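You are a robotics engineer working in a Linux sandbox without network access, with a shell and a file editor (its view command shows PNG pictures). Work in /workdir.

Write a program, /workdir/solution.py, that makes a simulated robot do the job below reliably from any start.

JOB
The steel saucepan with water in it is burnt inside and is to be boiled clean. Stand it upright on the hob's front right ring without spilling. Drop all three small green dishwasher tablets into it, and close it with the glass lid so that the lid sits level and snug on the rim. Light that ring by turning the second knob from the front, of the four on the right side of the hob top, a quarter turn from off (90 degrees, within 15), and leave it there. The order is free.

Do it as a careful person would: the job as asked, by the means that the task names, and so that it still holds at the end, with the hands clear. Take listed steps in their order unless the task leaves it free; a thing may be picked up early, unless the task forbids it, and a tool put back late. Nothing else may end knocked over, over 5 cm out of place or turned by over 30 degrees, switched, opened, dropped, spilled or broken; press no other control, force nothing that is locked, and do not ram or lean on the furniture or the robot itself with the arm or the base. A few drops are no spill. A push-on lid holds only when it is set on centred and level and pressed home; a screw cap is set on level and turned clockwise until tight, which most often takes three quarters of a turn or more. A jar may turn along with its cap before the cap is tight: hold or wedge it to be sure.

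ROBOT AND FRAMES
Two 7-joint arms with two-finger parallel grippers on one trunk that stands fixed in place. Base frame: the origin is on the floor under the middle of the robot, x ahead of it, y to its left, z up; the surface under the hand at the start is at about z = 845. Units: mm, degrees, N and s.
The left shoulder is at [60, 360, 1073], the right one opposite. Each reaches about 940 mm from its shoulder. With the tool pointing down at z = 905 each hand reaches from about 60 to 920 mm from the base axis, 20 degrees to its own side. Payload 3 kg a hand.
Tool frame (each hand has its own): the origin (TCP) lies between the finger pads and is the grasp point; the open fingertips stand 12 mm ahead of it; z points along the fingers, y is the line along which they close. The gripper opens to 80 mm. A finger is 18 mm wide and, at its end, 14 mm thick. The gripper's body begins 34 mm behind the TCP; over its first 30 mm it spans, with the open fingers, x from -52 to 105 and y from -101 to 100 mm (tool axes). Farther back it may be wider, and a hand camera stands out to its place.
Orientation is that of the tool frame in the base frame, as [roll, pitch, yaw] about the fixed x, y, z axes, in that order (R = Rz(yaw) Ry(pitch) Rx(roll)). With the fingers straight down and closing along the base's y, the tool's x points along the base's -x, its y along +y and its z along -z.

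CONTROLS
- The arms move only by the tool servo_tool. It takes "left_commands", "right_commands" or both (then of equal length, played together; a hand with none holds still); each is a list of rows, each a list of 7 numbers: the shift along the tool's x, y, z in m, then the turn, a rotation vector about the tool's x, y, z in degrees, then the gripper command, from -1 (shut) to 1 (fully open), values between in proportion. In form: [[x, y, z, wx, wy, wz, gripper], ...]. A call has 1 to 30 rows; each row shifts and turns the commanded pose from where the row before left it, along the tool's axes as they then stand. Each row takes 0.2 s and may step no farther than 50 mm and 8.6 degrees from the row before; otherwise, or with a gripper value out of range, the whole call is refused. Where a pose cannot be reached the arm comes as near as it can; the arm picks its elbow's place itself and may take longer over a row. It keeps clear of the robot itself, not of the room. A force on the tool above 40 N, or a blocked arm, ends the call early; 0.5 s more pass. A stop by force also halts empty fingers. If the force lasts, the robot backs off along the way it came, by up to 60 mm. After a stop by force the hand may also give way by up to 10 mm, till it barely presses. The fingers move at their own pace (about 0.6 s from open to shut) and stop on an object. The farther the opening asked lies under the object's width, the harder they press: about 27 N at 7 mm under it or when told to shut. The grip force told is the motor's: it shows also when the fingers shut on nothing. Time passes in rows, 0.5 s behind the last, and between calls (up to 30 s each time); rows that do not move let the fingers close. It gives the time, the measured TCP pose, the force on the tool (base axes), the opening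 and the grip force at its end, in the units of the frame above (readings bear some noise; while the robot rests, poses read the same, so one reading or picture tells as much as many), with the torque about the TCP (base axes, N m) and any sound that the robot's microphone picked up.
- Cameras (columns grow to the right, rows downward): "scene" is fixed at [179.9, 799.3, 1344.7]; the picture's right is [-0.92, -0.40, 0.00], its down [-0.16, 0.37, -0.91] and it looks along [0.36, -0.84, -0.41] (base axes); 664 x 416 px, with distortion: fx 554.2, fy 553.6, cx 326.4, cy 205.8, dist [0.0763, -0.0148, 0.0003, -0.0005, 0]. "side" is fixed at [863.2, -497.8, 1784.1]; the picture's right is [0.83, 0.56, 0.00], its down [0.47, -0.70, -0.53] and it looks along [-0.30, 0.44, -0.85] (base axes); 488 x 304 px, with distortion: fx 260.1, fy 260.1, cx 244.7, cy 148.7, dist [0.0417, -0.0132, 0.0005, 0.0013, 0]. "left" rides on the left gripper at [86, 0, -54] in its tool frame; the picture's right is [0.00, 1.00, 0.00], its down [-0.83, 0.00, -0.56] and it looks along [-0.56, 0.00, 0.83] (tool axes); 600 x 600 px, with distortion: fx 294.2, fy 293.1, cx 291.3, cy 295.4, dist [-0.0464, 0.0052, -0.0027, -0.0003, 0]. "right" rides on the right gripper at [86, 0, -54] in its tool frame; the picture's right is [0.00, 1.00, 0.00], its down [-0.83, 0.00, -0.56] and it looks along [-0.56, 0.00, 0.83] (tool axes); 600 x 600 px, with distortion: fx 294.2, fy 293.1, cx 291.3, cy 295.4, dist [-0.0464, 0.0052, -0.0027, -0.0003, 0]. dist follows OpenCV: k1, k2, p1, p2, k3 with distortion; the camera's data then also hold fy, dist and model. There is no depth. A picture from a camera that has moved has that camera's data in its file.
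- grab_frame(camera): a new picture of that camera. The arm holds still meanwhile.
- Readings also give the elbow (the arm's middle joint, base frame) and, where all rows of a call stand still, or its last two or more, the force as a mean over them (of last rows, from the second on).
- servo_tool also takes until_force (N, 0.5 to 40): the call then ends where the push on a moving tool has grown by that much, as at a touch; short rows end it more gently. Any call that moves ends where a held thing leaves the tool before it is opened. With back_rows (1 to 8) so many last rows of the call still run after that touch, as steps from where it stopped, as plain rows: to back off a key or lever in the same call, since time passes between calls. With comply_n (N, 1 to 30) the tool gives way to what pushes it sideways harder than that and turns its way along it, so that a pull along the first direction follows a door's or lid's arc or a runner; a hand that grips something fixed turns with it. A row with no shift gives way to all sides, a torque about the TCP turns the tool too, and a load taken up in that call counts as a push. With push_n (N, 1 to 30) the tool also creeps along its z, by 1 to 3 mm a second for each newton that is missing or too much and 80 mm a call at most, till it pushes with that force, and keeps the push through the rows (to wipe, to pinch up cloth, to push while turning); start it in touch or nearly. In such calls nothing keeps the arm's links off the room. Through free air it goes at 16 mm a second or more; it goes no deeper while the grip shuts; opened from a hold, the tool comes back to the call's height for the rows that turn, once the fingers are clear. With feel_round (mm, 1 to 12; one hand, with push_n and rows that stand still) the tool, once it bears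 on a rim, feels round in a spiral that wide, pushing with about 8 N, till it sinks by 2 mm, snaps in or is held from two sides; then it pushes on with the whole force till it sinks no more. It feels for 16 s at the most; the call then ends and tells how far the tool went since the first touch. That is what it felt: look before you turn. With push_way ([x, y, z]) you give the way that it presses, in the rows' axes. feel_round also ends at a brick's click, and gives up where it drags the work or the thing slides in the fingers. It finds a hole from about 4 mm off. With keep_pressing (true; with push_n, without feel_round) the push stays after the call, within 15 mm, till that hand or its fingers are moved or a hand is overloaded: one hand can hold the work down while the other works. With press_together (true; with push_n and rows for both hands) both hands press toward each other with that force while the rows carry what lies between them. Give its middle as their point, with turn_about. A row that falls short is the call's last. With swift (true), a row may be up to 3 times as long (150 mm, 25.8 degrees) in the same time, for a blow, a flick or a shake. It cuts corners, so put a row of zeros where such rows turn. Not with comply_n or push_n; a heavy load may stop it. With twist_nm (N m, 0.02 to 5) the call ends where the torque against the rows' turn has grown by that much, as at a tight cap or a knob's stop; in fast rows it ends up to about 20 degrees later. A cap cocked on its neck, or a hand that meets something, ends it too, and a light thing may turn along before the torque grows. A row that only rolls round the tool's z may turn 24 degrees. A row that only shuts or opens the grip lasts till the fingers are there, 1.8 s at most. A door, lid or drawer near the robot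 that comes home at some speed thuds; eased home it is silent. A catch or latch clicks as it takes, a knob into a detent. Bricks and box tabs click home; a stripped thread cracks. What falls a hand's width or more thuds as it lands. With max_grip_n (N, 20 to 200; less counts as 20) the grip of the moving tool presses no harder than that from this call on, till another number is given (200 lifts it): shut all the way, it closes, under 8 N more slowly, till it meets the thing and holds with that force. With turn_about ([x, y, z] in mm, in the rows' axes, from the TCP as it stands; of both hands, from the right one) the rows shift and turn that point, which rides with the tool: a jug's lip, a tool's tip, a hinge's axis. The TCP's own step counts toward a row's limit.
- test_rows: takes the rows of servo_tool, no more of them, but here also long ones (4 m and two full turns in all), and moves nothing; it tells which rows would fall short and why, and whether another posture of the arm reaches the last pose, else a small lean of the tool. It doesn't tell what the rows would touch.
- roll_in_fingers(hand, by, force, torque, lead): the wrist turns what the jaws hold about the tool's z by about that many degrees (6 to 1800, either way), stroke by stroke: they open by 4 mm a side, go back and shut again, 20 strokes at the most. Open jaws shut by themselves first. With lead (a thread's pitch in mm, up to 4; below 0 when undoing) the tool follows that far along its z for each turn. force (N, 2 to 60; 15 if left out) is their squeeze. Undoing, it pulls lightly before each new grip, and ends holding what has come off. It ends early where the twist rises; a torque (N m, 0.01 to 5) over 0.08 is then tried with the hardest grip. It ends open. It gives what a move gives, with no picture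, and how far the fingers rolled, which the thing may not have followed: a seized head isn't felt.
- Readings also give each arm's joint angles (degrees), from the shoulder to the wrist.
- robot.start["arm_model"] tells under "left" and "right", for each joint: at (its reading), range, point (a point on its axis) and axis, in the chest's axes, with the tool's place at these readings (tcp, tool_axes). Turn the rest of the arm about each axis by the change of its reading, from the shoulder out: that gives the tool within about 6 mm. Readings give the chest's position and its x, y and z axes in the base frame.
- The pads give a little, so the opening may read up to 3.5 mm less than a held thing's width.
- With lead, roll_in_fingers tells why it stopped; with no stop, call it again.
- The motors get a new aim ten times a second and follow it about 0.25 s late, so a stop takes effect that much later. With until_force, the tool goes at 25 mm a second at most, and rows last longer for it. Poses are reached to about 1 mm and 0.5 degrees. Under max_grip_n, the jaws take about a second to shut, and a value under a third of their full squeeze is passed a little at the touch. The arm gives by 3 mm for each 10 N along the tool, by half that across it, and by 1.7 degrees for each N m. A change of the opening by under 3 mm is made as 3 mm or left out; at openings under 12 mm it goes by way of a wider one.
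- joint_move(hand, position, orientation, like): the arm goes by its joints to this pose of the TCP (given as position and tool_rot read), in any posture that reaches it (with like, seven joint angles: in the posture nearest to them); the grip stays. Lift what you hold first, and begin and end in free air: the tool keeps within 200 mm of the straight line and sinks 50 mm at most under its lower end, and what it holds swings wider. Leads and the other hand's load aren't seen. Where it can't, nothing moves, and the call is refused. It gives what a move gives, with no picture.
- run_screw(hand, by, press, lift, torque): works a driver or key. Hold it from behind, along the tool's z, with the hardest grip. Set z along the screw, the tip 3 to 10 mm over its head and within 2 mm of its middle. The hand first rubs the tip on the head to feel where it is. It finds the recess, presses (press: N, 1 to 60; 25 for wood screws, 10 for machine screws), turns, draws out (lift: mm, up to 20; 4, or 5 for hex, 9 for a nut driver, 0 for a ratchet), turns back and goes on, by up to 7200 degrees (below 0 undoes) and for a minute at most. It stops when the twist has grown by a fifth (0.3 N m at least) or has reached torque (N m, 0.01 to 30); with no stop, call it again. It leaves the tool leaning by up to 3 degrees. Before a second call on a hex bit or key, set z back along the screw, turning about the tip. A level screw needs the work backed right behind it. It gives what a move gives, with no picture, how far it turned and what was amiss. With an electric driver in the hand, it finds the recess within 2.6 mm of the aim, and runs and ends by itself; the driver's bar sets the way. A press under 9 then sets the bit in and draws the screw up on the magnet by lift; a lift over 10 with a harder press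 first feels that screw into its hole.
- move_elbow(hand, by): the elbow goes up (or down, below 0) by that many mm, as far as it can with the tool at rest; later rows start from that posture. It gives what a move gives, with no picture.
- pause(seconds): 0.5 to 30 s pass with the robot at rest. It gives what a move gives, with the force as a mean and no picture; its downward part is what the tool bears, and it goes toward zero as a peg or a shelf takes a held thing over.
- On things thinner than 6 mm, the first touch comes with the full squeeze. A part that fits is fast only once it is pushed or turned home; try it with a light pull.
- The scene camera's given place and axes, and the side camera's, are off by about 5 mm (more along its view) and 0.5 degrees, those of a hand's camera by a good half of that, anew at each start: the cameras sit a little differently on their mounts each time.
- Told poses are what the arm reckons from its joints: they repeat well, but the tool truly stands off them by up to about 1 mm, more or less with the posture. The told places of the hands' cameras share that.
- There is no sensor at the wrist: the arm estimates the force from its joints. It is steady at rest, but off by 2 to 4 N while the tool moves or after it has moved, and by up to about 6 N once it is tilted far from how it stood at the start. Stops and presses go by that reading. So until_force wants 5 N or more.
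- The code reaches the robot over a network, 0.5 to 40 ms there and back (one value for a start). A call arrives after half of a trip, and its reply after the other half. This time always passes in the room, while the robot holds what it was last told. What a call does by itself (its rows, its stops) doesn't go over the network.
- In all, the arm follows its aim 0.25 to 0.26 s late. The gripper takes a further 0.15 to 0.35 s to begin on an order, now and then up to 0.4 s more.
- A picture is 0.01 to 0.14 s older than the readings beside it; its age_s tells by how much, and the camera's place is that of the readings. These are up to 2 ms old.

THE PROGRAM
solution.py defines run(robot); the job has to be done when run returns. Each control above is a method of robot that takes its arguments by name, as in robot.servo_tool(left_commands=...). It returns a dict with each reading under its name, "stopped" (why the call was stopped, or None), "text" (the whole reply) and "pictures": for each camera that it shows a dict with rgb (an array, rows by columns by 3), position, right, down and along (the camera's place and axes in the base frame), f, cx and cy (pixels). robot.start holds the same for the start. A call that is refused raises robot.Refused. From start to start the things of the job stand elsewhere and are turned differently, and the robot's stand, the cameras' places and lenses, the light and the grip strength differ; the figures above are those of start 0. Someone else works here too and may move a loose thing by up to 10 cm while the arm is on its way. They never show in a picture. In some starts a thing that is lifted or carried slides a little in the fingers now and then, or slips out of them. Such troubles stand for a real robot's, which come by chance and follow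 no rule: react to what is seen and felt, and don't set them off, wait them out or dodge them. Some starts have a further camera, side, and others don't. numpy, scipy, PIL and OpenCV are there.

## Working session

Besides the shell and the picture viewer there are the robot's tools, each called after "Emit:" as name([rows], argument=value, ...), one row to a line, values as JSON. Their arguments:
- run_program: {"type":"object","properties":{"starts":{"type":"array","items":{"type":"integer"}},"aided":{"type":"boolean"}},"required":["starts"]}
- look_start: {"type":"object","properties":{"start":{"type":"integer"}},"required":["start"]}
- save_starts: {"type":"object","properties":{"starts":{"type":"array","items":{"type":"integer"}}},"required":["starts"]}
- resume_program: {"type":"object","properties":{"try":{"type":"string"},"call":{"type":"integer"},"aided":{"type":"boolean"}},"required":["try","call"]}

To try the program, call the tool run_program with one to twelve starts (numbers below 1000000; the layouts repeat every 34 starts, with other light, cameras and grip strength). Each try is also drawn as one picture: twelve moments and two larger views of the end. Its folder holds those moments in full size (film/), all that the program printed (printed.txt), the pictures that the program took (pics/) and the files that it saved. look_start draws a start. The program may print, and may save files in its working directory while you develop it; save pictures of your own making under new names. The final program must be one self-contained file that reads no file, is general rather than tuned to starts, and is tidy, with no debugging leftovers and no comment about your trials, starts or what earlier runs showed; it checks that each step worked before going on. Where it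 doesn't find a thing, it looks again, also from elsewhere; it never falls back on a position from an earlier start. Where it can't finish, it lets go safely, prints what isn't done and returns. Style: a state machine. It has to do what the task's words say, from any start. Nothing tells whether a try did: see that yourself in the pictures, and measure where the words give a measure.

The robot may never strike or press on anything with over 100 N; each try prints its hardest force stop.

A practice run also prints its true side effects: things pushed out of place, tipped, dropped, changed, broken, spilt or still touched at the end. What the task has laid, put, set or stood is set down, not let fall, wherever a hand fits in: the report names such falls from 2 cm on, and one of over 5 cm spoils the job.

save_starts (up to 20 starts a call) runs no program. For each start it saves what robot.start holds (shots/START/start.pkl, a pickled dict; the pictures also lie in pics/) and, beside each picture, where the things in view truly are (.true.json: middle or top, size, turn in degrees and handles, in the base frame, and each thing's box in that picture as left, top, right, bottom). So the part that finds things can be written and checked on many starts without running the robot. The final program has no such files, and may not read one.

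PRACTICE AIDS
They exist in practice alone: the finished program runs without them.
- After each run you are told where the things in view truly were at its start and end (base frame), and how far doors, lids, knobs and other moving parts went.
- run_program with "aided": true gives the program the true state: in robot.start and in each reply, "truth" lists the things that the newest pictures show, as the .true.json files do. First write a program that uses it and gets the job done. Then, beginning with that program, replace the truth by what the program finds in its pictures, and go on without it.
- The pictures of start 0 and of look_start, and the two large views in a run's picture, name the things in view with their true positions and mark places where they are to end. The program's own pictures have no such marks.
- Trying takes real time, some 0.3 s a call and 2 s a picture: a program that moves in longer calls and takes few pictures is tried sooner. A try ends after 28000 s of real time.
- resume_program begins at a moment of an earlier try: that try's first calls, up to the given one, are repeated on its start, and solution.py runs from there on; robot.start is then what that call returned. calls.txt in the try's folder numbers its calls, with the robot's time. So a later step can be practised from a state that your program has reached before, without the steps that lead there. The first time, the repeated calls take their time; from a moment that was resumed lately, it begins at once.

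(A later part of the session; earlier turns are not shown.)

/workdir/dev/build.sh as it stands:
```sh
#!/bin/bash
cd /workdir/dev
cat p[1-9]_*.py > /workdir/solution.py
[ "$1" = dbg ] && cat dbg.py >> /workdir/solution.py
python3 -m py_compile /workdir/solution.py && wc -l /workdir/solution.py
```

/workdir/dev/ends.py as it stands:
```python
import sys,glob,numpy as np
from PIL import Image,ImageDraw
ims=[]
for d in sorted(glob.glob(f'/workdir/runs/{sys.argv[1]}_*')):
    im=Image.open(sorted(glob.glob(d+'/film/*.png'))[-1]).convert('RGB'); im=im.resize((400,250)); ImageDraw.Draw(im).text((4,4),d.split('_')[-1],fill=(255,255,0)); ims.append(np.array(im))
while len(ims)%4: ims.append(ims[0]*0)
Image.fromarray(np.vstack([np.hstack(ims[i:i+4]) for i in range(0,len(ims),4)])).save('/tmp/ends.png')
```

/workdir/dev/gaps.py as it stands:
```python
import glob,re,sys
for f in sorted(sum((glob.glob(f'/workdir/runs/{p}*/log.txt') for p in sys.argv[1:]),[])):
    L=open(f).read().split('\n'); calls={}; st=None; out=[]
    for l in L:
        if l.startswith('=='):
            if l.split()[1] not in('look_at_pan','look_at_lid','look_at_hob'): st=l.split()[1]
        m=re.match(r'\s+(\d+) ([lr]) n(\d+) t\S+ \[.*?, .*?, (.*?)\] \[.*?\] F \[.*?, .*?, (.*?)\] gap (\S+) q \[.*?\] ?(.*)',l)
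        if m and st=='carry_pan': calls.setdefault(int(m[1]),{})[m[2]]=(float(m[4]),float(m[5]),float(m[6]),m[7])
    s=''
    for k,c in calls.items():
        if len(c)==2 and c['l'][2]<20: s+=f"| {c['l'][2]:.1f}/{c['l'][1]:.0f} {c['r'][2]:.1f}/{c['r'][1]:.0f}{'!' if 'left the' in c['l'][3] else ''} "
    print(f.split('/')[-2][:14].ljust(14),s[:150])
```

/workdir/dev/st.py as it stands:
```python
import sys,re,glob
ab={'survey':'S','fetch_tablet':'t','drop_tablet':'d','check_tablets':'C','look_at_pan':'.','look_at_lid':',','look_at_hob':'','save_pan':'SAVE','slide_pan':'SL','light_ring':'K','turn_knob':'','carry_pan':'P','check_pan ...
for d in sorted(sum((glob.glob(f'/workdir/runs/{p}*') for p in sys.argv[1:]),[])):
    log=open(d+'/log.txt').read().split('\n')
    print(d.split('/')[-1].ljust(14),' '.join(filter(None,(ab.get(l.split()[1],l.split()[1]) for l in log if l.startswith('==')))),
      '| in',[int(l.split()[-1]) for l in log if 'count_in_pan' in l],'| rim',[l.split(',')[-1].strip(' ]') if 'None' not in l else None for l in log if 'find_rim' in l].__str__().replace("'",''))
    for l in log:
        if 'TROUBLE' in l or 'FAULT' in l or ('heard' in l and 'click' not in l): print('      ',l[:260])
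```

Emit:
run_program(starts=[614352,768792,9001,8123,875494,241740,7,22], aided=true)

```text
start 614352: the program ran to its end; ended at 251 s after 116 calls; force stops 0; side effects: none; picture: runs/030_start614352/film.png
truly, at the start (base frame, mm): saucepan middle [545.0, -378.0, 894.0], turned -41.0 degrees; front right ring top [643.0, 247.0, 893.0], turned -90.0 degrees; dishwasher tablet middle [517.0, -28.0, 852.0], turned -17.0 degrees; dishwasher tablet middle [558.0, -151.0, 852.0], turned 54.0 degrees; dishwasher tablet middle [484.0, -168.0, 852.0], turned 78.0 degrees; saucepan lid middle [700.0, -71.0, 894.0], turned -90.0 degrees; front right hob knob middle [724.0, 74.0, 864.0], turned to 0.0 degrees (shut 0.0, open 160.0); medium burner cap middle [643.0, 247.0, 878.0], turned -90.0 degrees; front left hob knob middle [643.0, 74.0, 864.0], turned to 0.0 degrees (shut 0.0, open 160.0); pan support middle [762.0, 248.0, 871.0], turned -90.0 degrees
truly, at the end (base frame, mm): saucepan middle [591.0, 179.0, 942.0], turned -124.0 degrees; front right ring top [643.0, 247.0, 893.0], turned -90.0 degrees; dishwasher tablet middle [619.0, 216.0, 905.0], turned -28.0 degrees; dishwasher tablet middle [689.0, 247.0, 905.0], turned 8.0 degrees; dishwasher tablet middle [631.0, 261.0, 905.0], turned -92.0 degrees; saucepan lid middle [639.0, 247.0, 1009.0], turned -90.0 degrees; front right hob knob middle [724.0, 74.0, 864.0], turned to 90.7 degrees (shut 0.0, open 160.0); large burner cap middle [641.0, 477.0, 878.0], turned -90.0 degrees; mug middle [690.0, -660.0, 892.0], turned -120.0 degrees; pan support middle [762.0, 474.0, 871.0], turned -90.0 degrees
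truly, parts that move: front right hob knob turns from 0 (shut) to 160 (open) degrees: 0 at the start, 0 to 90.7 on the way, 90.7 at the end; front left hob knob turns from 0 (shut) to 160 (open) degrees: 0 at the start, 0 to 0 on the way, 0 at the end; oven temperature dial turns from 0 (shut) to 260 (open) degrees: 0 at the start, 0 to 0 on the way, 0 at the end; oven mode dial turns from 0 (shut) to 200 (open) degrees: 0 at the start, 0 to 0 on the way, 0 at the end; back left hob knob turns from 0 (shut) to 160 (open) degrees: 0 at the start, 0 to 0 on the way, 0 at the end; back right hob knob turns from 0 (shut) to 160 (open) degrees: 0 at the start, 0 to 0 on the way, 0 at the end; top drawer slides from 0 (shut) to 475 (open) mm: 0 at the start, 0 to 0 on the way, 0 at the end; ignition button slides from 0 (shut) to 3 (open) mm: -0 at the start, -0 to -0 on the way, -0 at the end
The job is done.

start 768792: the program ran to its end; ended at 227 s after 104 calls; force stops 0; side effects: none; picture: runs/030_start768792/film.png
truly, at the start (base frame, mm): saucepan middle [630.0, -333.0, 894.0], turned -87.0 degrees; front right ring top [643.0, 297.0, 893.0], turned -90.0 degrees; dishwasher tablet middle [499.0, 53.0, 852.0], turned -120.0 degrees; dishwasher tablet middle [480.0, -242.0, 852.0], turned 156.0 degrees; dishwasher tablet middle [531.0, -6.0, 852.0], turned 68.0 degrees; saucepan lid middle [700.0, -21.0, 894.0], turned -90.0 degrees; front right hob knob middle [724.0, 124.0, 864.0], turned to 0.0 degrees (shut 0.0, open 160.0); medium burner cap middle [643.0, 297.0, 878.0], turned -90.0 degrees; front left hob knob middle [643.0, 124.0, 864.0], turned to 0.0 degrees (shut 0.0, open 160.0); pan support middle [762.0, 298.0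, 871.0], turned -90.0 degrees; back left hob knob middle [804.0, 124.0, 864.0], turned to 0.0 degrees (shut 0.0, open 160.0); steel trivet middle [701.0, -21.0, 855.0], turned -90.0 degrees
truly, at the end (base frame, mm): saucepan middle [590.0, 223.0, 942.0], turned -124.0 degrees; front right ring top [643.0, 297.0, 893.0], turned -90.0 degrees; dishwasher tablet middle [608.0, 248.0, 905.0], turned -131.0 degrees; dishwasher tablet middle [619.0, 344.0, 905.0], turned 70.0 degrees; dishwasher tablet middle [671.0, 293.0, 905.0], turned 91.0 degrees; saucepan lid middle [636.0, 293.0, 1009.0], turned -90.0 degrees; front right hob knob middle [724.0, 124.0, 864.0], turned to 90.2 degrees (shut 0.0, open 160.0); large burner cap middle [641.0, 527.0, 878.0], turned -90.0 degrees; mug middle [690.0, -610.0, 892.0], turned -120.0 degrees; oven timer dial middle [469.0, 567.0, 756.0], turned to 0.0 degrees (shut 0.0, open 270.0); medium burner cap middle [643.0, 297.0, 878.0], turned -90.0 degrees; pan support middle [762.0, 524.0, 871.0], turned -90.0 degrees; oven mode dial middle [469.0, 403.0, 756.0], turned to 0.0 degrees (shut 0.0, open 200.0)
truly, parts that move: front right hob knob turns from 0 (shut) to 160 (open) degrees: 0 at the start, 0 to 90.3 on the way, 90.2 at the end; front left hob knob turns from 0 (shut) to 160 (open) degrees: 0 at the start, 0 to 0 on the way, 0 at the end; back left hob knob turns from 0 (shut) to 160 (open) degrees: 0 at the start, 0 to 0 on the way, 0 at the end; oven temperature dial turns from 0 (shut) to 260 (open) degrees: 0 at the start, 0 to 0 on the way, 0 at the end; back right hob knob turns from 0 (shut) to 160 (open) degrees: 0 at the start, 0 to 0 on the way, 0 at the end; oven timer dial turns from 0 (shut) to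 270 (open) degrees: 0 at the start, 0 to 0 on the way, 0 at the end; oven mode dial turns from 0 (shut) to 200 (open) degrees: 0 at the start, 0 to 0 on the way, 0 at the end; ignition button slides from 0 (shut) to 3 (open) mm: -0 at the start, -0 to -0 on the way, -0 at the end
The job is done.

start 9001: the program ran to its end; ended at 222 s after 104 calls; force stops 0; side effects: none; picture: runs/030_start9001/film.png
truly, at the start (base frame, mm): saucepan middle [550.0, -383.0, 894.0], turned -90.0 degrees; front right ring top [543.0, 247.0, 893.0], turned -90.0 degrees; dishwasher tablet middle [416.0, 4.0, 852.0], turned 25.0 degrees; dishwasher tablet middle [382.0, -252.0, 852.0], turned 124.0 degrees; dishwasher tablet middle [416.0, -317.0, 852.0], turned -161.0 degrees; saucepan lid middle [600.0, -71.0, 894.0], turned -90.0 degrees; front right hob knob middle [624.0, 74.0, 864.0], turned to 0.0 degrees (shut 0.0, open 160.0); medium burner cap middle [543.0, 247.0, 878.0], turned -90.0 degrees; pan support middle [662.0, 248.0, 871.0], turned -90.0 degrees; front left hob knob middle [543.0, 74.0, 864.0], turned to 0.0 degrees (shut 0.0, open 160.0); steel trivet middle [601.0, -71.0, 855.0], turned -90.0 degrees; kettle lid middle [854.0, -284.0, 982.0], turned 110.0 degrees; back left hob knob middle [704.0, 74.0, 864.0], turned to 0.0 degrees (shut 0.0, open 160.0); small burner cap middle [784.0, 251.0, 878.0], turned -90.0 degrees
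truly, at the end (base frame, mm): saucepan middle [495.0, 183.0, 942.0], turned -127.0 degrees; front right ring top [543.0, 247.0, 893.0], turned -90.0 degrees; dishwasher tablet middle [507.0, 240.0, 905.0], turned -75.0 degrees; dishwasher tablet middle [607.0, 246.0, 911.0], turned -88.0 degrees; dishwasher tablet middle [528.0, 294.0, 905.0], turned 114.0 degrees; saucepan lid middle [546.0, 248.0, 1009.0], turned -75.0 degrees; front right hob knob middle [624.0, 74.0, 864.0], turned to 89.8 degrees (shut 0.0, open 160.0); large burner cap middle [541.0, 477.0, 878.0], turned -90.0 degrees; mug middle [590.0, -660.0, 892.0], turned -120.0 degrees; pan support middle [662.0, 475.0, 871.0], turned -90.0 degrees; medium burner cap middle [543.0, 247.0, 878.0], turned -90.0 degrees; cereal bowl middle [600.0, -830.0, 879.0], turned -90.0 degrees; top drawer middle [508.0, -460.0, 737.0], slid to 0.0 (shut 0.0, open 475.0)
truly, parts that move: front right hob knob turns from 0 (shut) to 160 (open) degrees: 0 at the start, 0 to 89.8 on the way, 89.8 at the end; front left hob knob turns from 0 (shut) to 160 (open) degrees: 0 at the start, 0 to 0 on the way, 0 at the end; back left hob knob turns from 0 (shut) to 160 (open) degrees: 0 at the start, 0 to 0 on the way, 0 at the end; top drawer slides from 0 (shut) to 475 (open) mm: 0 at the start, 0 to 0 on the way, 0 at the end; back right hob knob turns from 0 (shut) to 160 (open) degrees: 0 at the start, 0 to 0 on the way, 0 at the end; second drawer slides from 0 (shut) to 475 (open) mm: 0 at the start, 0 to 0 on the way, 0 at the end; third drawer slides from 0 (shut) to 475 (open) mm: 0 at the start, 0 to 0 on the way, 0 at the end; ignition button slides from 0 (shut) to 3 (open) mm: -0 at the start, -0 to -0 on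 the way, -0 at the end
The job is done.

start 8123: the program ran to its end; ended at 229 s after 106 calls; force stops 0; side effects: none; picture: runs/030_start8123/film.png
truly, at the start (base frame, mm): saucepan middle [415.0, -363.0, 894.0], turned -97.0 degrees; front right ring top [593.0, 297.0, 893.0], turned -90.0 degrees; dishwasher tablet middle [435.0, -75.0, 852.0], turned 86.0 degrees; dishwasher tablet middle [640.0, -177.0, 852.0], turned -11.0 degrees; dishwasher tablet middle [438.0, 0.0, 852.0], turned 138.0 degrees; saucepan lid middle [650.0, -21.0, 894.0], turned -90.0 degrees; front right hob knob middle [674.0, 124.0, 864.0], turned to 0.0 degrees (shut 0.0, open 160.0); medium burner cap middle [593.0, 297.0, 878.0], turned -90.0 degrees; front left hob knob middle [593.0, 124.0, 864.0], turned to 0.0 degrees (shut 0.0, open 160.0); pan support middle [712.0, 298.0, 871.0], turned -90.0 degrees; back left hob knob middle [754.0, 124.0, 864.0], turned to 0.0 degrees (shut 0.0, open 160.0); small burner cap middle [834.0, 301.0, 878.0], turned -90.0 degrees; back right hob knob middle [834.0, 124.0, 864.0], turned to 0.0 degrees (shut 0.0, open 160.0); steel trivet middle [651.0, -21.0, 855.0], turned -90.0 degrees
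truly, at the end (base frame, mm): saucepan middle [539.0, 225.0, 942.0], turned -125.0 degrees; front right ring top [593.0, 297.0, 893.0], turned -90.0 degrees; dishwasher tablet middle [617.0, 334.0, 905.0], turned -127.0 degrees; dishwasher tablet middle [623.0, 271.0, 905.0], turned -103.0 degrees; dishwasher tablet middle [550.0, 284.0, 905.0], turned -173.0 degrees; saucepan lid middle [587.0, 293.0, 1009.0], turned -90.0 degrees; front right hob knob middle [674.0, 124.0, 864.0], turned to 89.9 degrees (shut 0.0, open 160.0); mug middle [640.0, -610.0, 892.0], turned -120.0 degrees; pan support middle [712.0, 524.0, 871.0], turned -90.0 degrees; medium burner cap middle [593.0, 297.0, 878.0], turned -90.0 degrees; cereal bowl middle [650.0, -780.0, 879.0], turned -90.0 degrees
truly, parts that move: front right hob knob turns from 0 (shut) to 160 (open) degrees: 0 at the start, 0 to 89.9 on the way, 89.9 at the end; front left hob knob turns from 0 (shut) to 160 (open) degrees: 0 at the start, 0 to 0 on the way, 0 at the end; back left hob knob turns from 0 (shut) to 160 (open) degrees: 0 at the start, 0 to 0 on the way, 0 at the end; back right hob knob turns from 0 (shut) to 160 (open) degrees: 0 at the start, 0 to 0 on the way, 0 at the end; ignition button slides from 0 (shut) to 3 (open) mm: -0 at the start, -0 to -0 on the way, -0 at the end; oven mode dial turns from 0 (shut) to 200 (open) degrees: 0 at the start, 0 to 0 on the way, 0 at the end; oven temperature dial turns from 0 (shut) to 260 (open) degrees: 0 at the start, 0 to 0 on the way, 0 at the end
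The job is done.

start 875494: the program ran to its end; ended at 353 s after 157 calls; force stops 0; side effects: none; picture: runs/030_start875494/film.png
truly, at the start (base frame, mm): saucepan middle [446.0, -263.0, 894.0], turned 175.0 degrees; front right ring top [593.0, 297.0, 893.0], turned -90.0 degrees; dishwasher tablet middle [434.0, -62.0, 852.0], turned 139.0 degrees; dishwasher tablet middle [516.0, 3.0, 852.0], turned 125.0 degrees; dishwasher tablet middle [447.0, 10.0, 852.0], turned 11.0 degrees; saucepan lid middle [650.0, -21.0, 894.0], turned -90.0 degrees; front right hob knob middle [674.0, 124.0, 864.0], turned to 0.0 degrees (shut 0.0, open 160.0); front left hob knob middle [593.0, 124.0, 864.0], turned to 0.0 degrees (shut 0.0, open 160.0); medium burner cap middle [593.0, 297.0, 878.0], turned -90.0 degrees; pan support middle [712.0, 298.0, 871.0], turned -90.0 degrees; back left hob knob middle [754.0, 124.0, 864.0], turned to 0.0 degrees (shut 0.0, open 160.0); steel trivet middle [651.0, -21.0, 855.0], turned -90.0 degrees; back right hob knob middle [834.0, 124.0, 864.0], turned to 0.0 degrees (shut 0.0, open 160.0); small burner cap middle [834.0, 301.0, 878.0], turned -90.0 degrees
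truly, at the end (base frame, mm): saucepan middle [542.0, 228.0, 942.0], turned -126.0 degrees; front right ring top [593.0, 297.0, 893.0], turned -90.0 degrees; dishwasher tablet middle [592.0, 340.0, 905.0], turned -147.0 degrees; dishwasher tablet middle [645.0, 296.0, 905.0], turned -108.0 degrees; dishwasher tablet middle [578.0, 273.0, 905.0], turned 141.0 degrees; saucepan lid middle [590.0, 295.0, 1009.0], turned -90.0 degrees; front right hob knob middle [674.0, 124.0, 864.0], turned to 90.3 degrees (shut 0.0, open 160.0); large burner cap middle [591.0, 527.0, 878.0], turned -90.0 degrees; mug middle [640.0, -610.0, 892.0], turned -120.0 degrees; pan support middle [712.0, 525.0, 871.0], turned -90.0 degrees; medium burner cap middle [593.0, 297.0, 878.0], turned -90.0 degrees; cereal bowl middle [650.0, -780.0, 879.0], turned -90.0 degrees
truly, parts that move: front right hob knob turns from 0 (shut) to 160 (open) degrees: 0 at the start, 0 to 90.3 on the way, 90.3 at the end; front left hob knob turns from 0 (shut) to 160 (open) degrees: 0 at the start, 0 to 0 on the way, 0 at the end; back left hob knob turns from 0 (shut) to 160 (open) degrees: 0 at the start, 0 to 0 on the way, 0 at the end; back right hob knob turns from 0 (shut) to 160 (open) degrees: 0 at the start, 0 to 0 on the way, 0 at the end; ignition button slides from 0 (shut) to 3 (open) mm: -0 at the start, -0 to -0 on the way, -0 at the end; top drawer slides from 0 (shut) to 475 (open) mm: 0 at the start, 0 to 0 on the way, 0 at the end; second drawer slides from 0 (shut) to 475 (open) mm: 0 at the start, 0 to 0 on the way, 0 at the end; oven timer dial turns from 0 (shut) to 270 (open) degrees: 0 at the start, 0 to 0 on the way, 0 at the end
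carry_pan: the left hand does not hold the pan's wall: its fingers are 8 mm apart
The job is done.

start 241740: the program ran to its end; ended at 248 s after 115 calls; force stops 0; side effects: none; picture: runs/030_start241740/film.png
truly, at the start (base frame, mm): saucepan middle [566.0, -298.0, 894.0], turned -162.0 degrees; front right ring top [643.0, 297.0, 893.0], turned -90.0 degrees; dishwasher tablet middle [526.0, 8.0, 852.0], turned 148.0 degrees; dishwasher tablet middle [484.0, 164.0, 852.0], turned -61.0 degrees; dishwasher tablet middle [478.0, -75.0, 852.0], turned -178.0 degrees; saucepan lid middle [700.0, -21.0, 894.0], turned -90.0 degrees; front right hob knob middle [724.0, 124.0, 864.0], turned to 0.0 degrees (shut 0.0, open 160.0); medium burner cap middle [643.0, 297.0, 878.0], turned -90.0 degrees; front left hob knob middle [643.0, 124.0, 864.0], turned to 0.0 degrees (shut 0.0, open 160.0); pan support middle [762.0, 298.0, 871.0], turned -90.0 degrees; back left hob knob middle [804.0, 124.0, 864.0], turned to 0.0 degrees (shut 0.0, open 160.0); steel trivet middle [701.0, -21.0, 855.0], turned -90.0 degrees; small burner cap middle [884.0, 301.0, 878.0], turned -90.0 degrees; back right hob knob middle [884.0, 124.0, 864.0], turned to 0.0 degrees (shut 0.0, open 160.0); large burner cap middle [641.0, 527.0, 878.0], turned -90.0 degrees; hood visor middle [823.0, 369.0, 1523.0], slid to 0.0 (shut 0.0, open 140.0)
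truly, at the end (base frame, mm): saucepan middle [590.0, 226.0, 942.0], turned -124.0 degrees; front right ring top [643.0, 297.0, 893.0], turned -90.0 degrees; dishwasher tablet middle [676.0, 301.0, 905.0], turned -172.0 degrees; dishwasher tablet middle [616.0, 278.0, 905.0], turned -93.0 degrees; dishwasher tablet middle [595.0, 324.0, 905.0], turned -113.0 degrees; saucepan lid middle [638.0, 294.0, 1009.0], turned -90.0 degrees; front right hob knob middle [724.0, 124.0, 864.0], turned to 89.9 degrees (shut 0.0, open 160.0); large burner cap middle [641.0, 527.0, 878.0], turned -90.0 degrees; mug middle [690.0, -610.0, 892.0], turned -120.0 degrees; oven timer dial middle [469.0, 567.0, 756.0], turned to 0.0 degrees (shut 0.0, open 270.0); medium burner cap middle [643.0, 297.0, 878.0], turned -90.0 degrees; pan support middle [762.0, 525.0, 871.0], turned -90.0 degrees; oven mode dial middle [469.0, 403.0, 756.0], turned to 0.0 degrees (shut 0.0, open 200.0)
truly, parts that move: front right hob knob turns from 0 (shut) to 160 (open) degrees: 0 at the start, 0 to 89.9 on the way, 89.9 at the end; front left hob knob turns from 0 (shut) to 160 (open) degrees: 0 at the start, 0 to 0 on the way, 0 at the end; back left hob knob turns from 0 (shut) to 160 (open) degrees: 0 at the start, 0 to 0 on the way, 0 at the end; back right hob knob turns from 0 (shut) to 160 (open) degrees: 0 at the start, 0 to 0 on the way, 0 at the end; hood visor slides from 0 (shut) to 140 (open) mm: 0 at the start, 0 to 0 on the way, 0 at the end; oven temperature dial turns from 0 (shut) to 260 (open) degrees: 0 at the start, 0 to 0 on the way, 0 at the end; oven timer dial turns from 0 (shut) to 270 (open) degrees: 0 at the start, 0 to 0 on the way, 0 at the end; oven mode dial turns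 from 0 (shut) to 200 (open) degrees: 0 at the start, 0 to 0 on the way, 0 at the end
The job is done.

start 7: the program ran to its end; ended at 295 s after 136 calls; force stops 0; side effects: none; picture: runs/030_start7/film.png
truly, at the start (base frame, mm): saucepan middle [600.0, -283.0, 894.0], turned -90.0 degrees; front right ring top [593.0, 347.0, 893.0], turned -90.0 degrees; dishwasher tablet middle [473.0, 0.0, 852.0], turned 122.0 degrees; dishwasher tablet middle [448.0, -194.0, 852.0], turned -14.0 degrees; dishwasher tablet middle [397.0, -123.0, 852.0], turned -86.0 degrees; saucepan lid middle [650.0, 29.0, 894.0], turned -90.0 degrees; front right hob knob middle [674.0, 174.0, 864.0], turned to 0.0 degrees (shut 0.0, open 160.0); medium burner cap middle [593.0, 347.0, 878.0], turned -90.0 degrees; kettle lid middle [904.0, -185.0, 982.0], turned 110.0 degrees; front left hob knob middle [593.0, 174.0, 864.0], turned to 0.0 degrees (shut 0.0, open 160.0); mug middle [640.0, -560.0, 892.0], turned -120.0 degrees; stove kettle middle [910.0, -200.0, 957.0], turned 110.0 degrees; pan support middle [712.0, 348.0, 871.0], turned -90.0 degrees
truly, at the end (base frame, mm): saucepan middle [544.0, 276.0, 942.0], turned -126.0 degrees; front right ring top [593.0, 347.0, 893.0], turned -90.0 degrees; dishwasher tablet middle [576.0, 314.0, 905.0], turned 146.0 degrees; dishwasher tablet middle [581.0, 379.0, 911.0], turned -90.0 degrees; dishwasher tablet middle [632.0, 343.0, 911.0], turned -91.0 degrees; saucepan lid middle [594.0, 344.0, 1009.0], turned -89.0 degrees; front right hob knob middle [674.0, 174.0, 864.0], turned to 89.6 degrees (shut 0.0, open 160.0); large burner cap middle [591.0, 577.0, 878.0], turned -90.0 degrees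; mug middle [640.0, -560.0, 892.0], turned -120.0 degrees; medium burner cap middle [593.0, 347.0, 878.0], turned -90.0 degrees; cereal bowl middle [650.0, -730.0, 879.0], turned -90.0 degrees; pan support middle [712.0, 574.0, 871.0], turned -90.0 degrees; oven timer dial middle [419.0, 617.0, 756.0], turned to 0.0 degrees (shut 0.0, open 270.0); oven mode dial middle [419.0, 453.0, 756.0], turned to 0.0 degrees (shut 0.0, open 200.0); oven temperature dial middle [419.0, 386.0, 756.0], turned to 0.0 degrees (shut 0.0, open 260.0)
truly, parts that move: front right hob knob turns from 0 (shut) to 160 (open) degrees: 0 at the start, 0 to 89.6 on the way, 89.6 at the end; front left hob knob turns from 0 (shut) to 160 (open) degrees: 0 at the start, 0 to 0 on the way, 0 at the end; back left hob knob turns from 0 (shut) to 160 (open) degrees: 0 at the start, 0 to 0 on the way, 0 at the end; back right hob knob turns from 0 (shut) to 160 (open) degrees: 0 at the start, 0 to 0 on the way, 0 at the end; oven timer dial turns from 0 (shut) to 270 (open) degrees: 0 at the start, 0 to 0 on the way, 0 at the end; oven mode dial turns from 0 (shut) to 200 (open) degrees: 0 at the start, 0 to 0 on the way, 0 at the end; oven temperature dial turns from 0 (shut) to 260 (open) degrees: 0 at the start, 0 to 0 on the way, 0 at the end; top drawer slides from 0 (shut) to 475 (open) mm: 0 at the start, 0 to 0 on the way, 0 at the end
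fetch_lid: stopped in row 3 (left hand): the held thing left the tool; the commanded pose is now the measured one
The job is done.

start 22: the program ran to its end; ended at 286 s after 122 calls; force stops 0; side effects: none; picture: runs/030_start22/film.png
truly, at the start (base frame, mm): saucepan middle [600.0, -333.0, 894.0], turned -90.0 degrees; front right ring top [593.0, 297.0, 893.0], turned -90.0 degrees; dishwasher tablet middle [513.0, -126.0, 852.0], turned -122.0 degrees; dishwasher tablet middle [382.0, -205.0, 852.0], turned 125.0 degrees; dishwasher tablet middle [434.0, -244.0, 852.0], turned -171.0 degrees; saucepan lid middle [650.0, -21.0, 894.0], turned -90.0 degrees; front right hob knob middle [674.0, 124.0, 864.0], turned to 0.0 degrees (shut 0.0, open 160.0); medium burner cap middle [593.0, 297.0, 878.0], turned -90.0 degrees; front left hob knob middle [593.0, 124.0, 864.0], turned to 0.0 degrees (shut 0.0, open 160.0); pan support middle [712.0, 298.0, 871.0], turned -90.0 degrees; back left hob knob middle [754.0, 124.0, 864.0], turned to 0.0 degrees (shut 0.0, open 160.0); back right hob knob middle [834.0, 124.0, 864.0], turned to 0.0 degrees (shut 0.0, open 160.0); small burner cap middle [834.0, 301.0, 878.0], turned -90.0 degrees; steel trivet middle [651.0, -21.0, 855.0], turned -90.0 degrees; ignition button middle [900.0, 124.0, 859.0], slid to -0.0 (shut 0.0, open 3.0); kettle lid middle [904.0, -234.0, 982.0], turned 110.0 degrees
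truly, at the end (base frame, mm): saucepan middle [539.0, 226.0, 942.0], turned -124.0 degrees; front right ring top [593.0, 297.0, 893.0], turned -90.0 degrees; dishwasher tablet middle [534.0, 328.0, 905.0], turned -36.0 degrees; dishwasher tablet middle [560.0, 257.0, 905.0], turned 50.0 degrees; dishwasher tablet middle [561.0, 301.0, 905.0], turned 17.0 degrees; saucepan lid middle [585.0, 295.0, 1009.0], turned -90.0 degrees; front right hob knob middle [674.0, 124.0, 864.0], turned to 89.2 degrees (shut 0.0, open 160.0); large burner cap middle [591.0, 527.0, 878.0], turned -90.0 degrees; mug middle [640.0, -610.0, 892.0], turned -120.0 degrees; pan support middle [712.0, 525.0, 871.0], turned -90.0 degrees; medium burner cap middle [593.0, 297.0, 878.0], turned -90.0 degrees; oven timer dial middle [419.0, 567.0, 756.0], turned to 0.0 degrees (shut 0.0, open 270.0); cereal bowl middle [650.0, -780.0, 879.0], turned -90.0 degrees; oven mode dial middle [419.0, 403.0, 756.0], turned to 0.0 degrees (shut 0.0, open 200.0)
truly, parts that move: front right hob knob turns from 0 (shut) to 160 (open) degrees: 0 at the start, 0 to 89.2 on the way, 89.2 at the end; front left hob knob turns from 0 (shut) to 160 (open) degrees: 0 at the start, 0 to 0 on the way, 0 at the end; back left hob knob turns from 0 (shut) to 160 (open) degrees: 0 at the start, 0 to 0 on the way, 0 at the end; back right hob knob turns from 0 (shut) to 160 (open) degrees: 0 at the start, 0 to 0 on the way, 0 at the end; ignition button slides from 0 (shut) to 3 (open) mm: -0 at the start, -0 to -0 on the way, -0 at the end; oven timer dial turns from 0 (shut) to 270 (open) degrees: 0 at the start, 0 to 0 on the way, 0 at the end; oven mode dial turns from 0 (shut) to 200 (open) degrees: 0 at the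 start, 0 to 0 on the way, 0 at the end; top drawer slides from 0 (shut) to 475 (open) mm: 0 at the start, 0 to 0 on the way, 0 at the end
The job is done.
```

```bash
cd /workdir/dev; python3 st.py 030 | cut -c1-200; python3 gaps.py 030; python3 ends.py 030; awk '/== carry_pan/{c++} c==1' ../runs/030_start875494/log.txt | grep -A14 -m1 "gap 8\." | cut -c1-200 | sed 's/ q \[[^]]*\]//'
```

```text
030_start22    S t d t d t d C . S K P , . p L , l c F | in [0, 2, 2] | rim [0.46, 0.48, 0.46, 0.82, 0.72, 0.88, 0.67]
030_start241740 S t d t d t d C . SL . . K P , . p L , l c F | in [0, 3] | rim [0.51, 0.6, 0.49, 0.88, 0.87, 0.91, 0.85, 0.83, 0.64]
030_start614352 S t d t d t d C . SL . . K P , . p L , l c F | in [0, 3] | rim [0.44, 0.51, 0.46, 0.8, 0.79, 0.81, 0.85, 0.86, 0.69]
030_start7     S t d t d t d C . K P , . p L , !R S p L , l c F | in [0, 3, 3] | rim [0.49, 0.52, 0.49, 0.86, 0.74, 0.85, 0.88, 0.68]
          TROUBLE stopped in row 3 (left hand): the held thing left the tool; the commanded pose is now the measured one
030_start768792 S t d t d t d C . K P , . p L , l c F | in [0, 3] | rim [0.44, 0.48, 0.47, 0.81, 0.69, 0.82, 0.67]
030_start8123  S t d t d t d C . K P , . p L , l c F | in [0, 3] | rim [0.41, 0.57, 0.46, 0.88, 0.77, 0.78, 0.65]
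030_start875494 S t d t d t d C . SL . . K P , . SAVE !R S P , . p L , l c F | in [0, 3, 3] | rim [0.49, 0.48, 0.48, 0.92, 0.86, 0.91, 0.92, 0.9, 0.8, 0.67]
          TROUBLE the left hand does not hold the pan's wall: its fingers are 8 mm apart
030_start9001  S t d t d t d C . K P , . p L , l c F | in [0, 3] | rim [0.41, 0.52, 0.42, 0.88, 0.71, 0.8, 0.7]
030_start22    | 5.3/-4 23.8/-6 | 5.3/-4 23.8/-8 | 5.0/-4 23.8/-6 | 5.0/2 23.8/0 
030_start24174 | 5.0/-4 23.8/-7 | 5.0/-3 23.8/-6 | 5.0/-4 23.8/-6 | 5.0/-2 23.8/-3 
030_start61435 | 5.1/-5 23.7/-8 | 5.1/-6 23.7/-6 | 5.1/-5 23.7/-4 | 4.8/-1 23.7/-0 
030_start7     | 5.5/-4 23.8/-6 | 5.5/-4 23.8/-3 | 5.3/-3 23.8/-3 | 5.1/-2 23.8/-1 
030_start76879 | 5.3/-7 23.8/-5 | 5.3/-6 23.8/-5 | 5.1/-6 23.8/-5 | 4.9/-5 23.8/-4 
030_start8123  | 5.3/-3 23.8/-7 | 5.0/-4 23.8/-6 | 5.0/-4 23.8/-4 | 5.0/2 23.8/0 
030_start87549 | 5.3/-8 23.8/-4 | 8.3/-7 23.8/-3 | 5.3/-10 23.8/-5 | 5.1/-6 23.8/-5 | 5.1/-6 23.8/-4 | 5.1/-4 23.8/-3 
030_start9001  | 5.4/-8 23.8/-5 | 5.4/-6 23.8/-5 | 5.4/-7 23.8/-5 | 5.0/-7 23.8/-4 
  93 l n21 t203.2 [554.5, 76.6, 987.6] [-179.9, 19.9, 139.6] F [2.2, 0.6, -7.1] gap 8.3 
  93 r n21 t203.2 [376.1, -130.3, 993.6] [179.8, -0.1, -131.0] F [-3.1, -5.1, -3.4] gap 23.8 
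== save_pan 203.2
  94 l n22 t208.2 [591.4, -212.6, 943.2] [-179.6, 20.0, 135.1] F [0.0, 4.0, -1.8] gap 8.2 
  94 r n22 t208.2 [396.4, -403.4, 947.2] [179.9, -0.2, -135.3] F [-3.8, -2.0, -3.3] gap 23.8 
  95 l n8 t209.4 [591.7, -213.0, 943.4] [-179.7, 20.1, 135.2] F [-0.6, 1.4, -4.9] gap 8.0 stopped in row 3 (left hand): the force on the tool changed by as much as was 
  95 r n8 t209.4 [396.3, -403.8, 942.1] [179.9, -0.2, -135.5] F [-4.5, -3.8, -3.2] gap 23.8 stopped in row 3 (left hand): the force on the tool changed by as much as w
   TROUBLE the left hand does not hold the pan's wall: its fingers are 8 mm apart
== recover 209.4
== free_hands 209.4
  96 l n1 t210.5 [589.7, -214.9, 943.8] [179.8, 20.1, 134.5] F [-3.1, -0.7, -1.3] gap 38.1 
  97 r n1 t211.6 [397.2, -403.4, 942.5] [180.0, 0.0, -135.4] F [-1.1, -1.3, 0.7] gap 53.7 
  98 l n3 t212.7 [589.5, -214.7, 1079.5] [179.8, 20.0, 134.5] F [-2.5, -0.7, -1.5] gap 38.1 
  99 r n3 t213.8 [396.9, -402.9, 1080.3] [-179.9, 0.0, -135.4] F [-0.4, -1.3, -0.6] gap 53.7 
  100 l n19 t218.9 [440.3, 549.6, 1173.6] [-179.9, 0.0, 179.8] F [-2.3, -0.4, -2.1] gap 38.1 
```

View /tmp/ends.png

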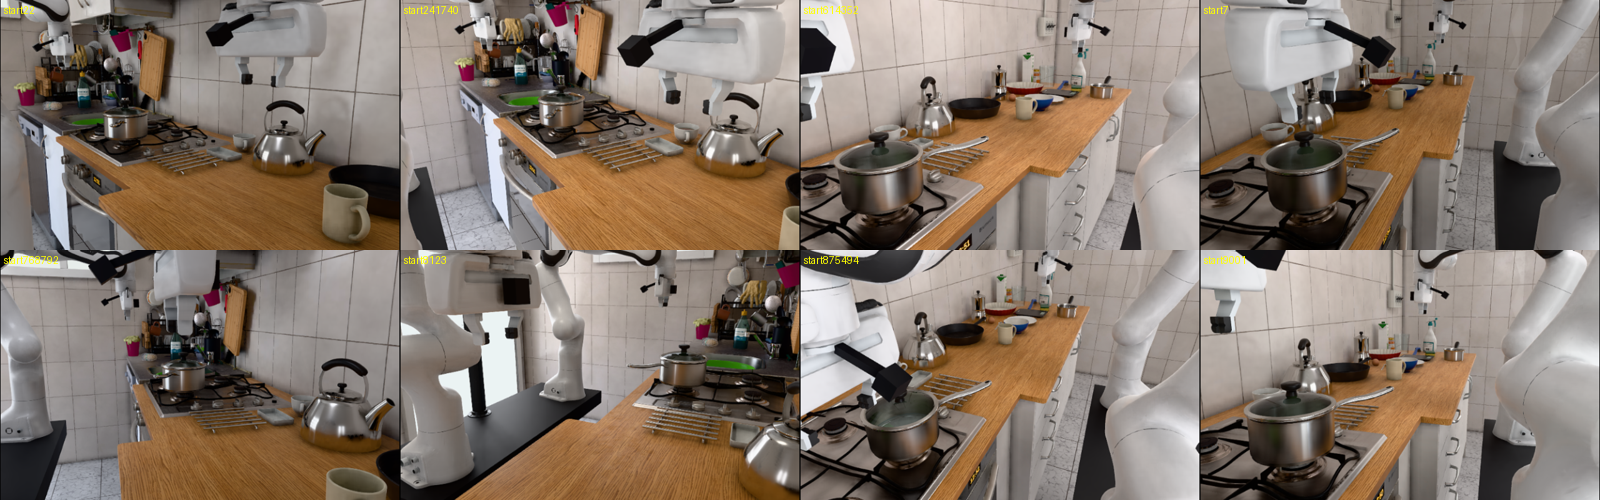

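```bash
cd /workdir/dev; ./build.sh; md5sum ../solution.py; awk 'length>120' ../solution.py | wc -l; grep -n -i "debug\|_log\|truth\|open(" ../solution.py; python3 -m pyflakes ../solution.py 2>&1 | head
```

```text
1382 /workdir/solution.py
022863aac4c507ddc39d3f5528b760f8  ../solution.py
0
python3.13: No module named pyflakes
```

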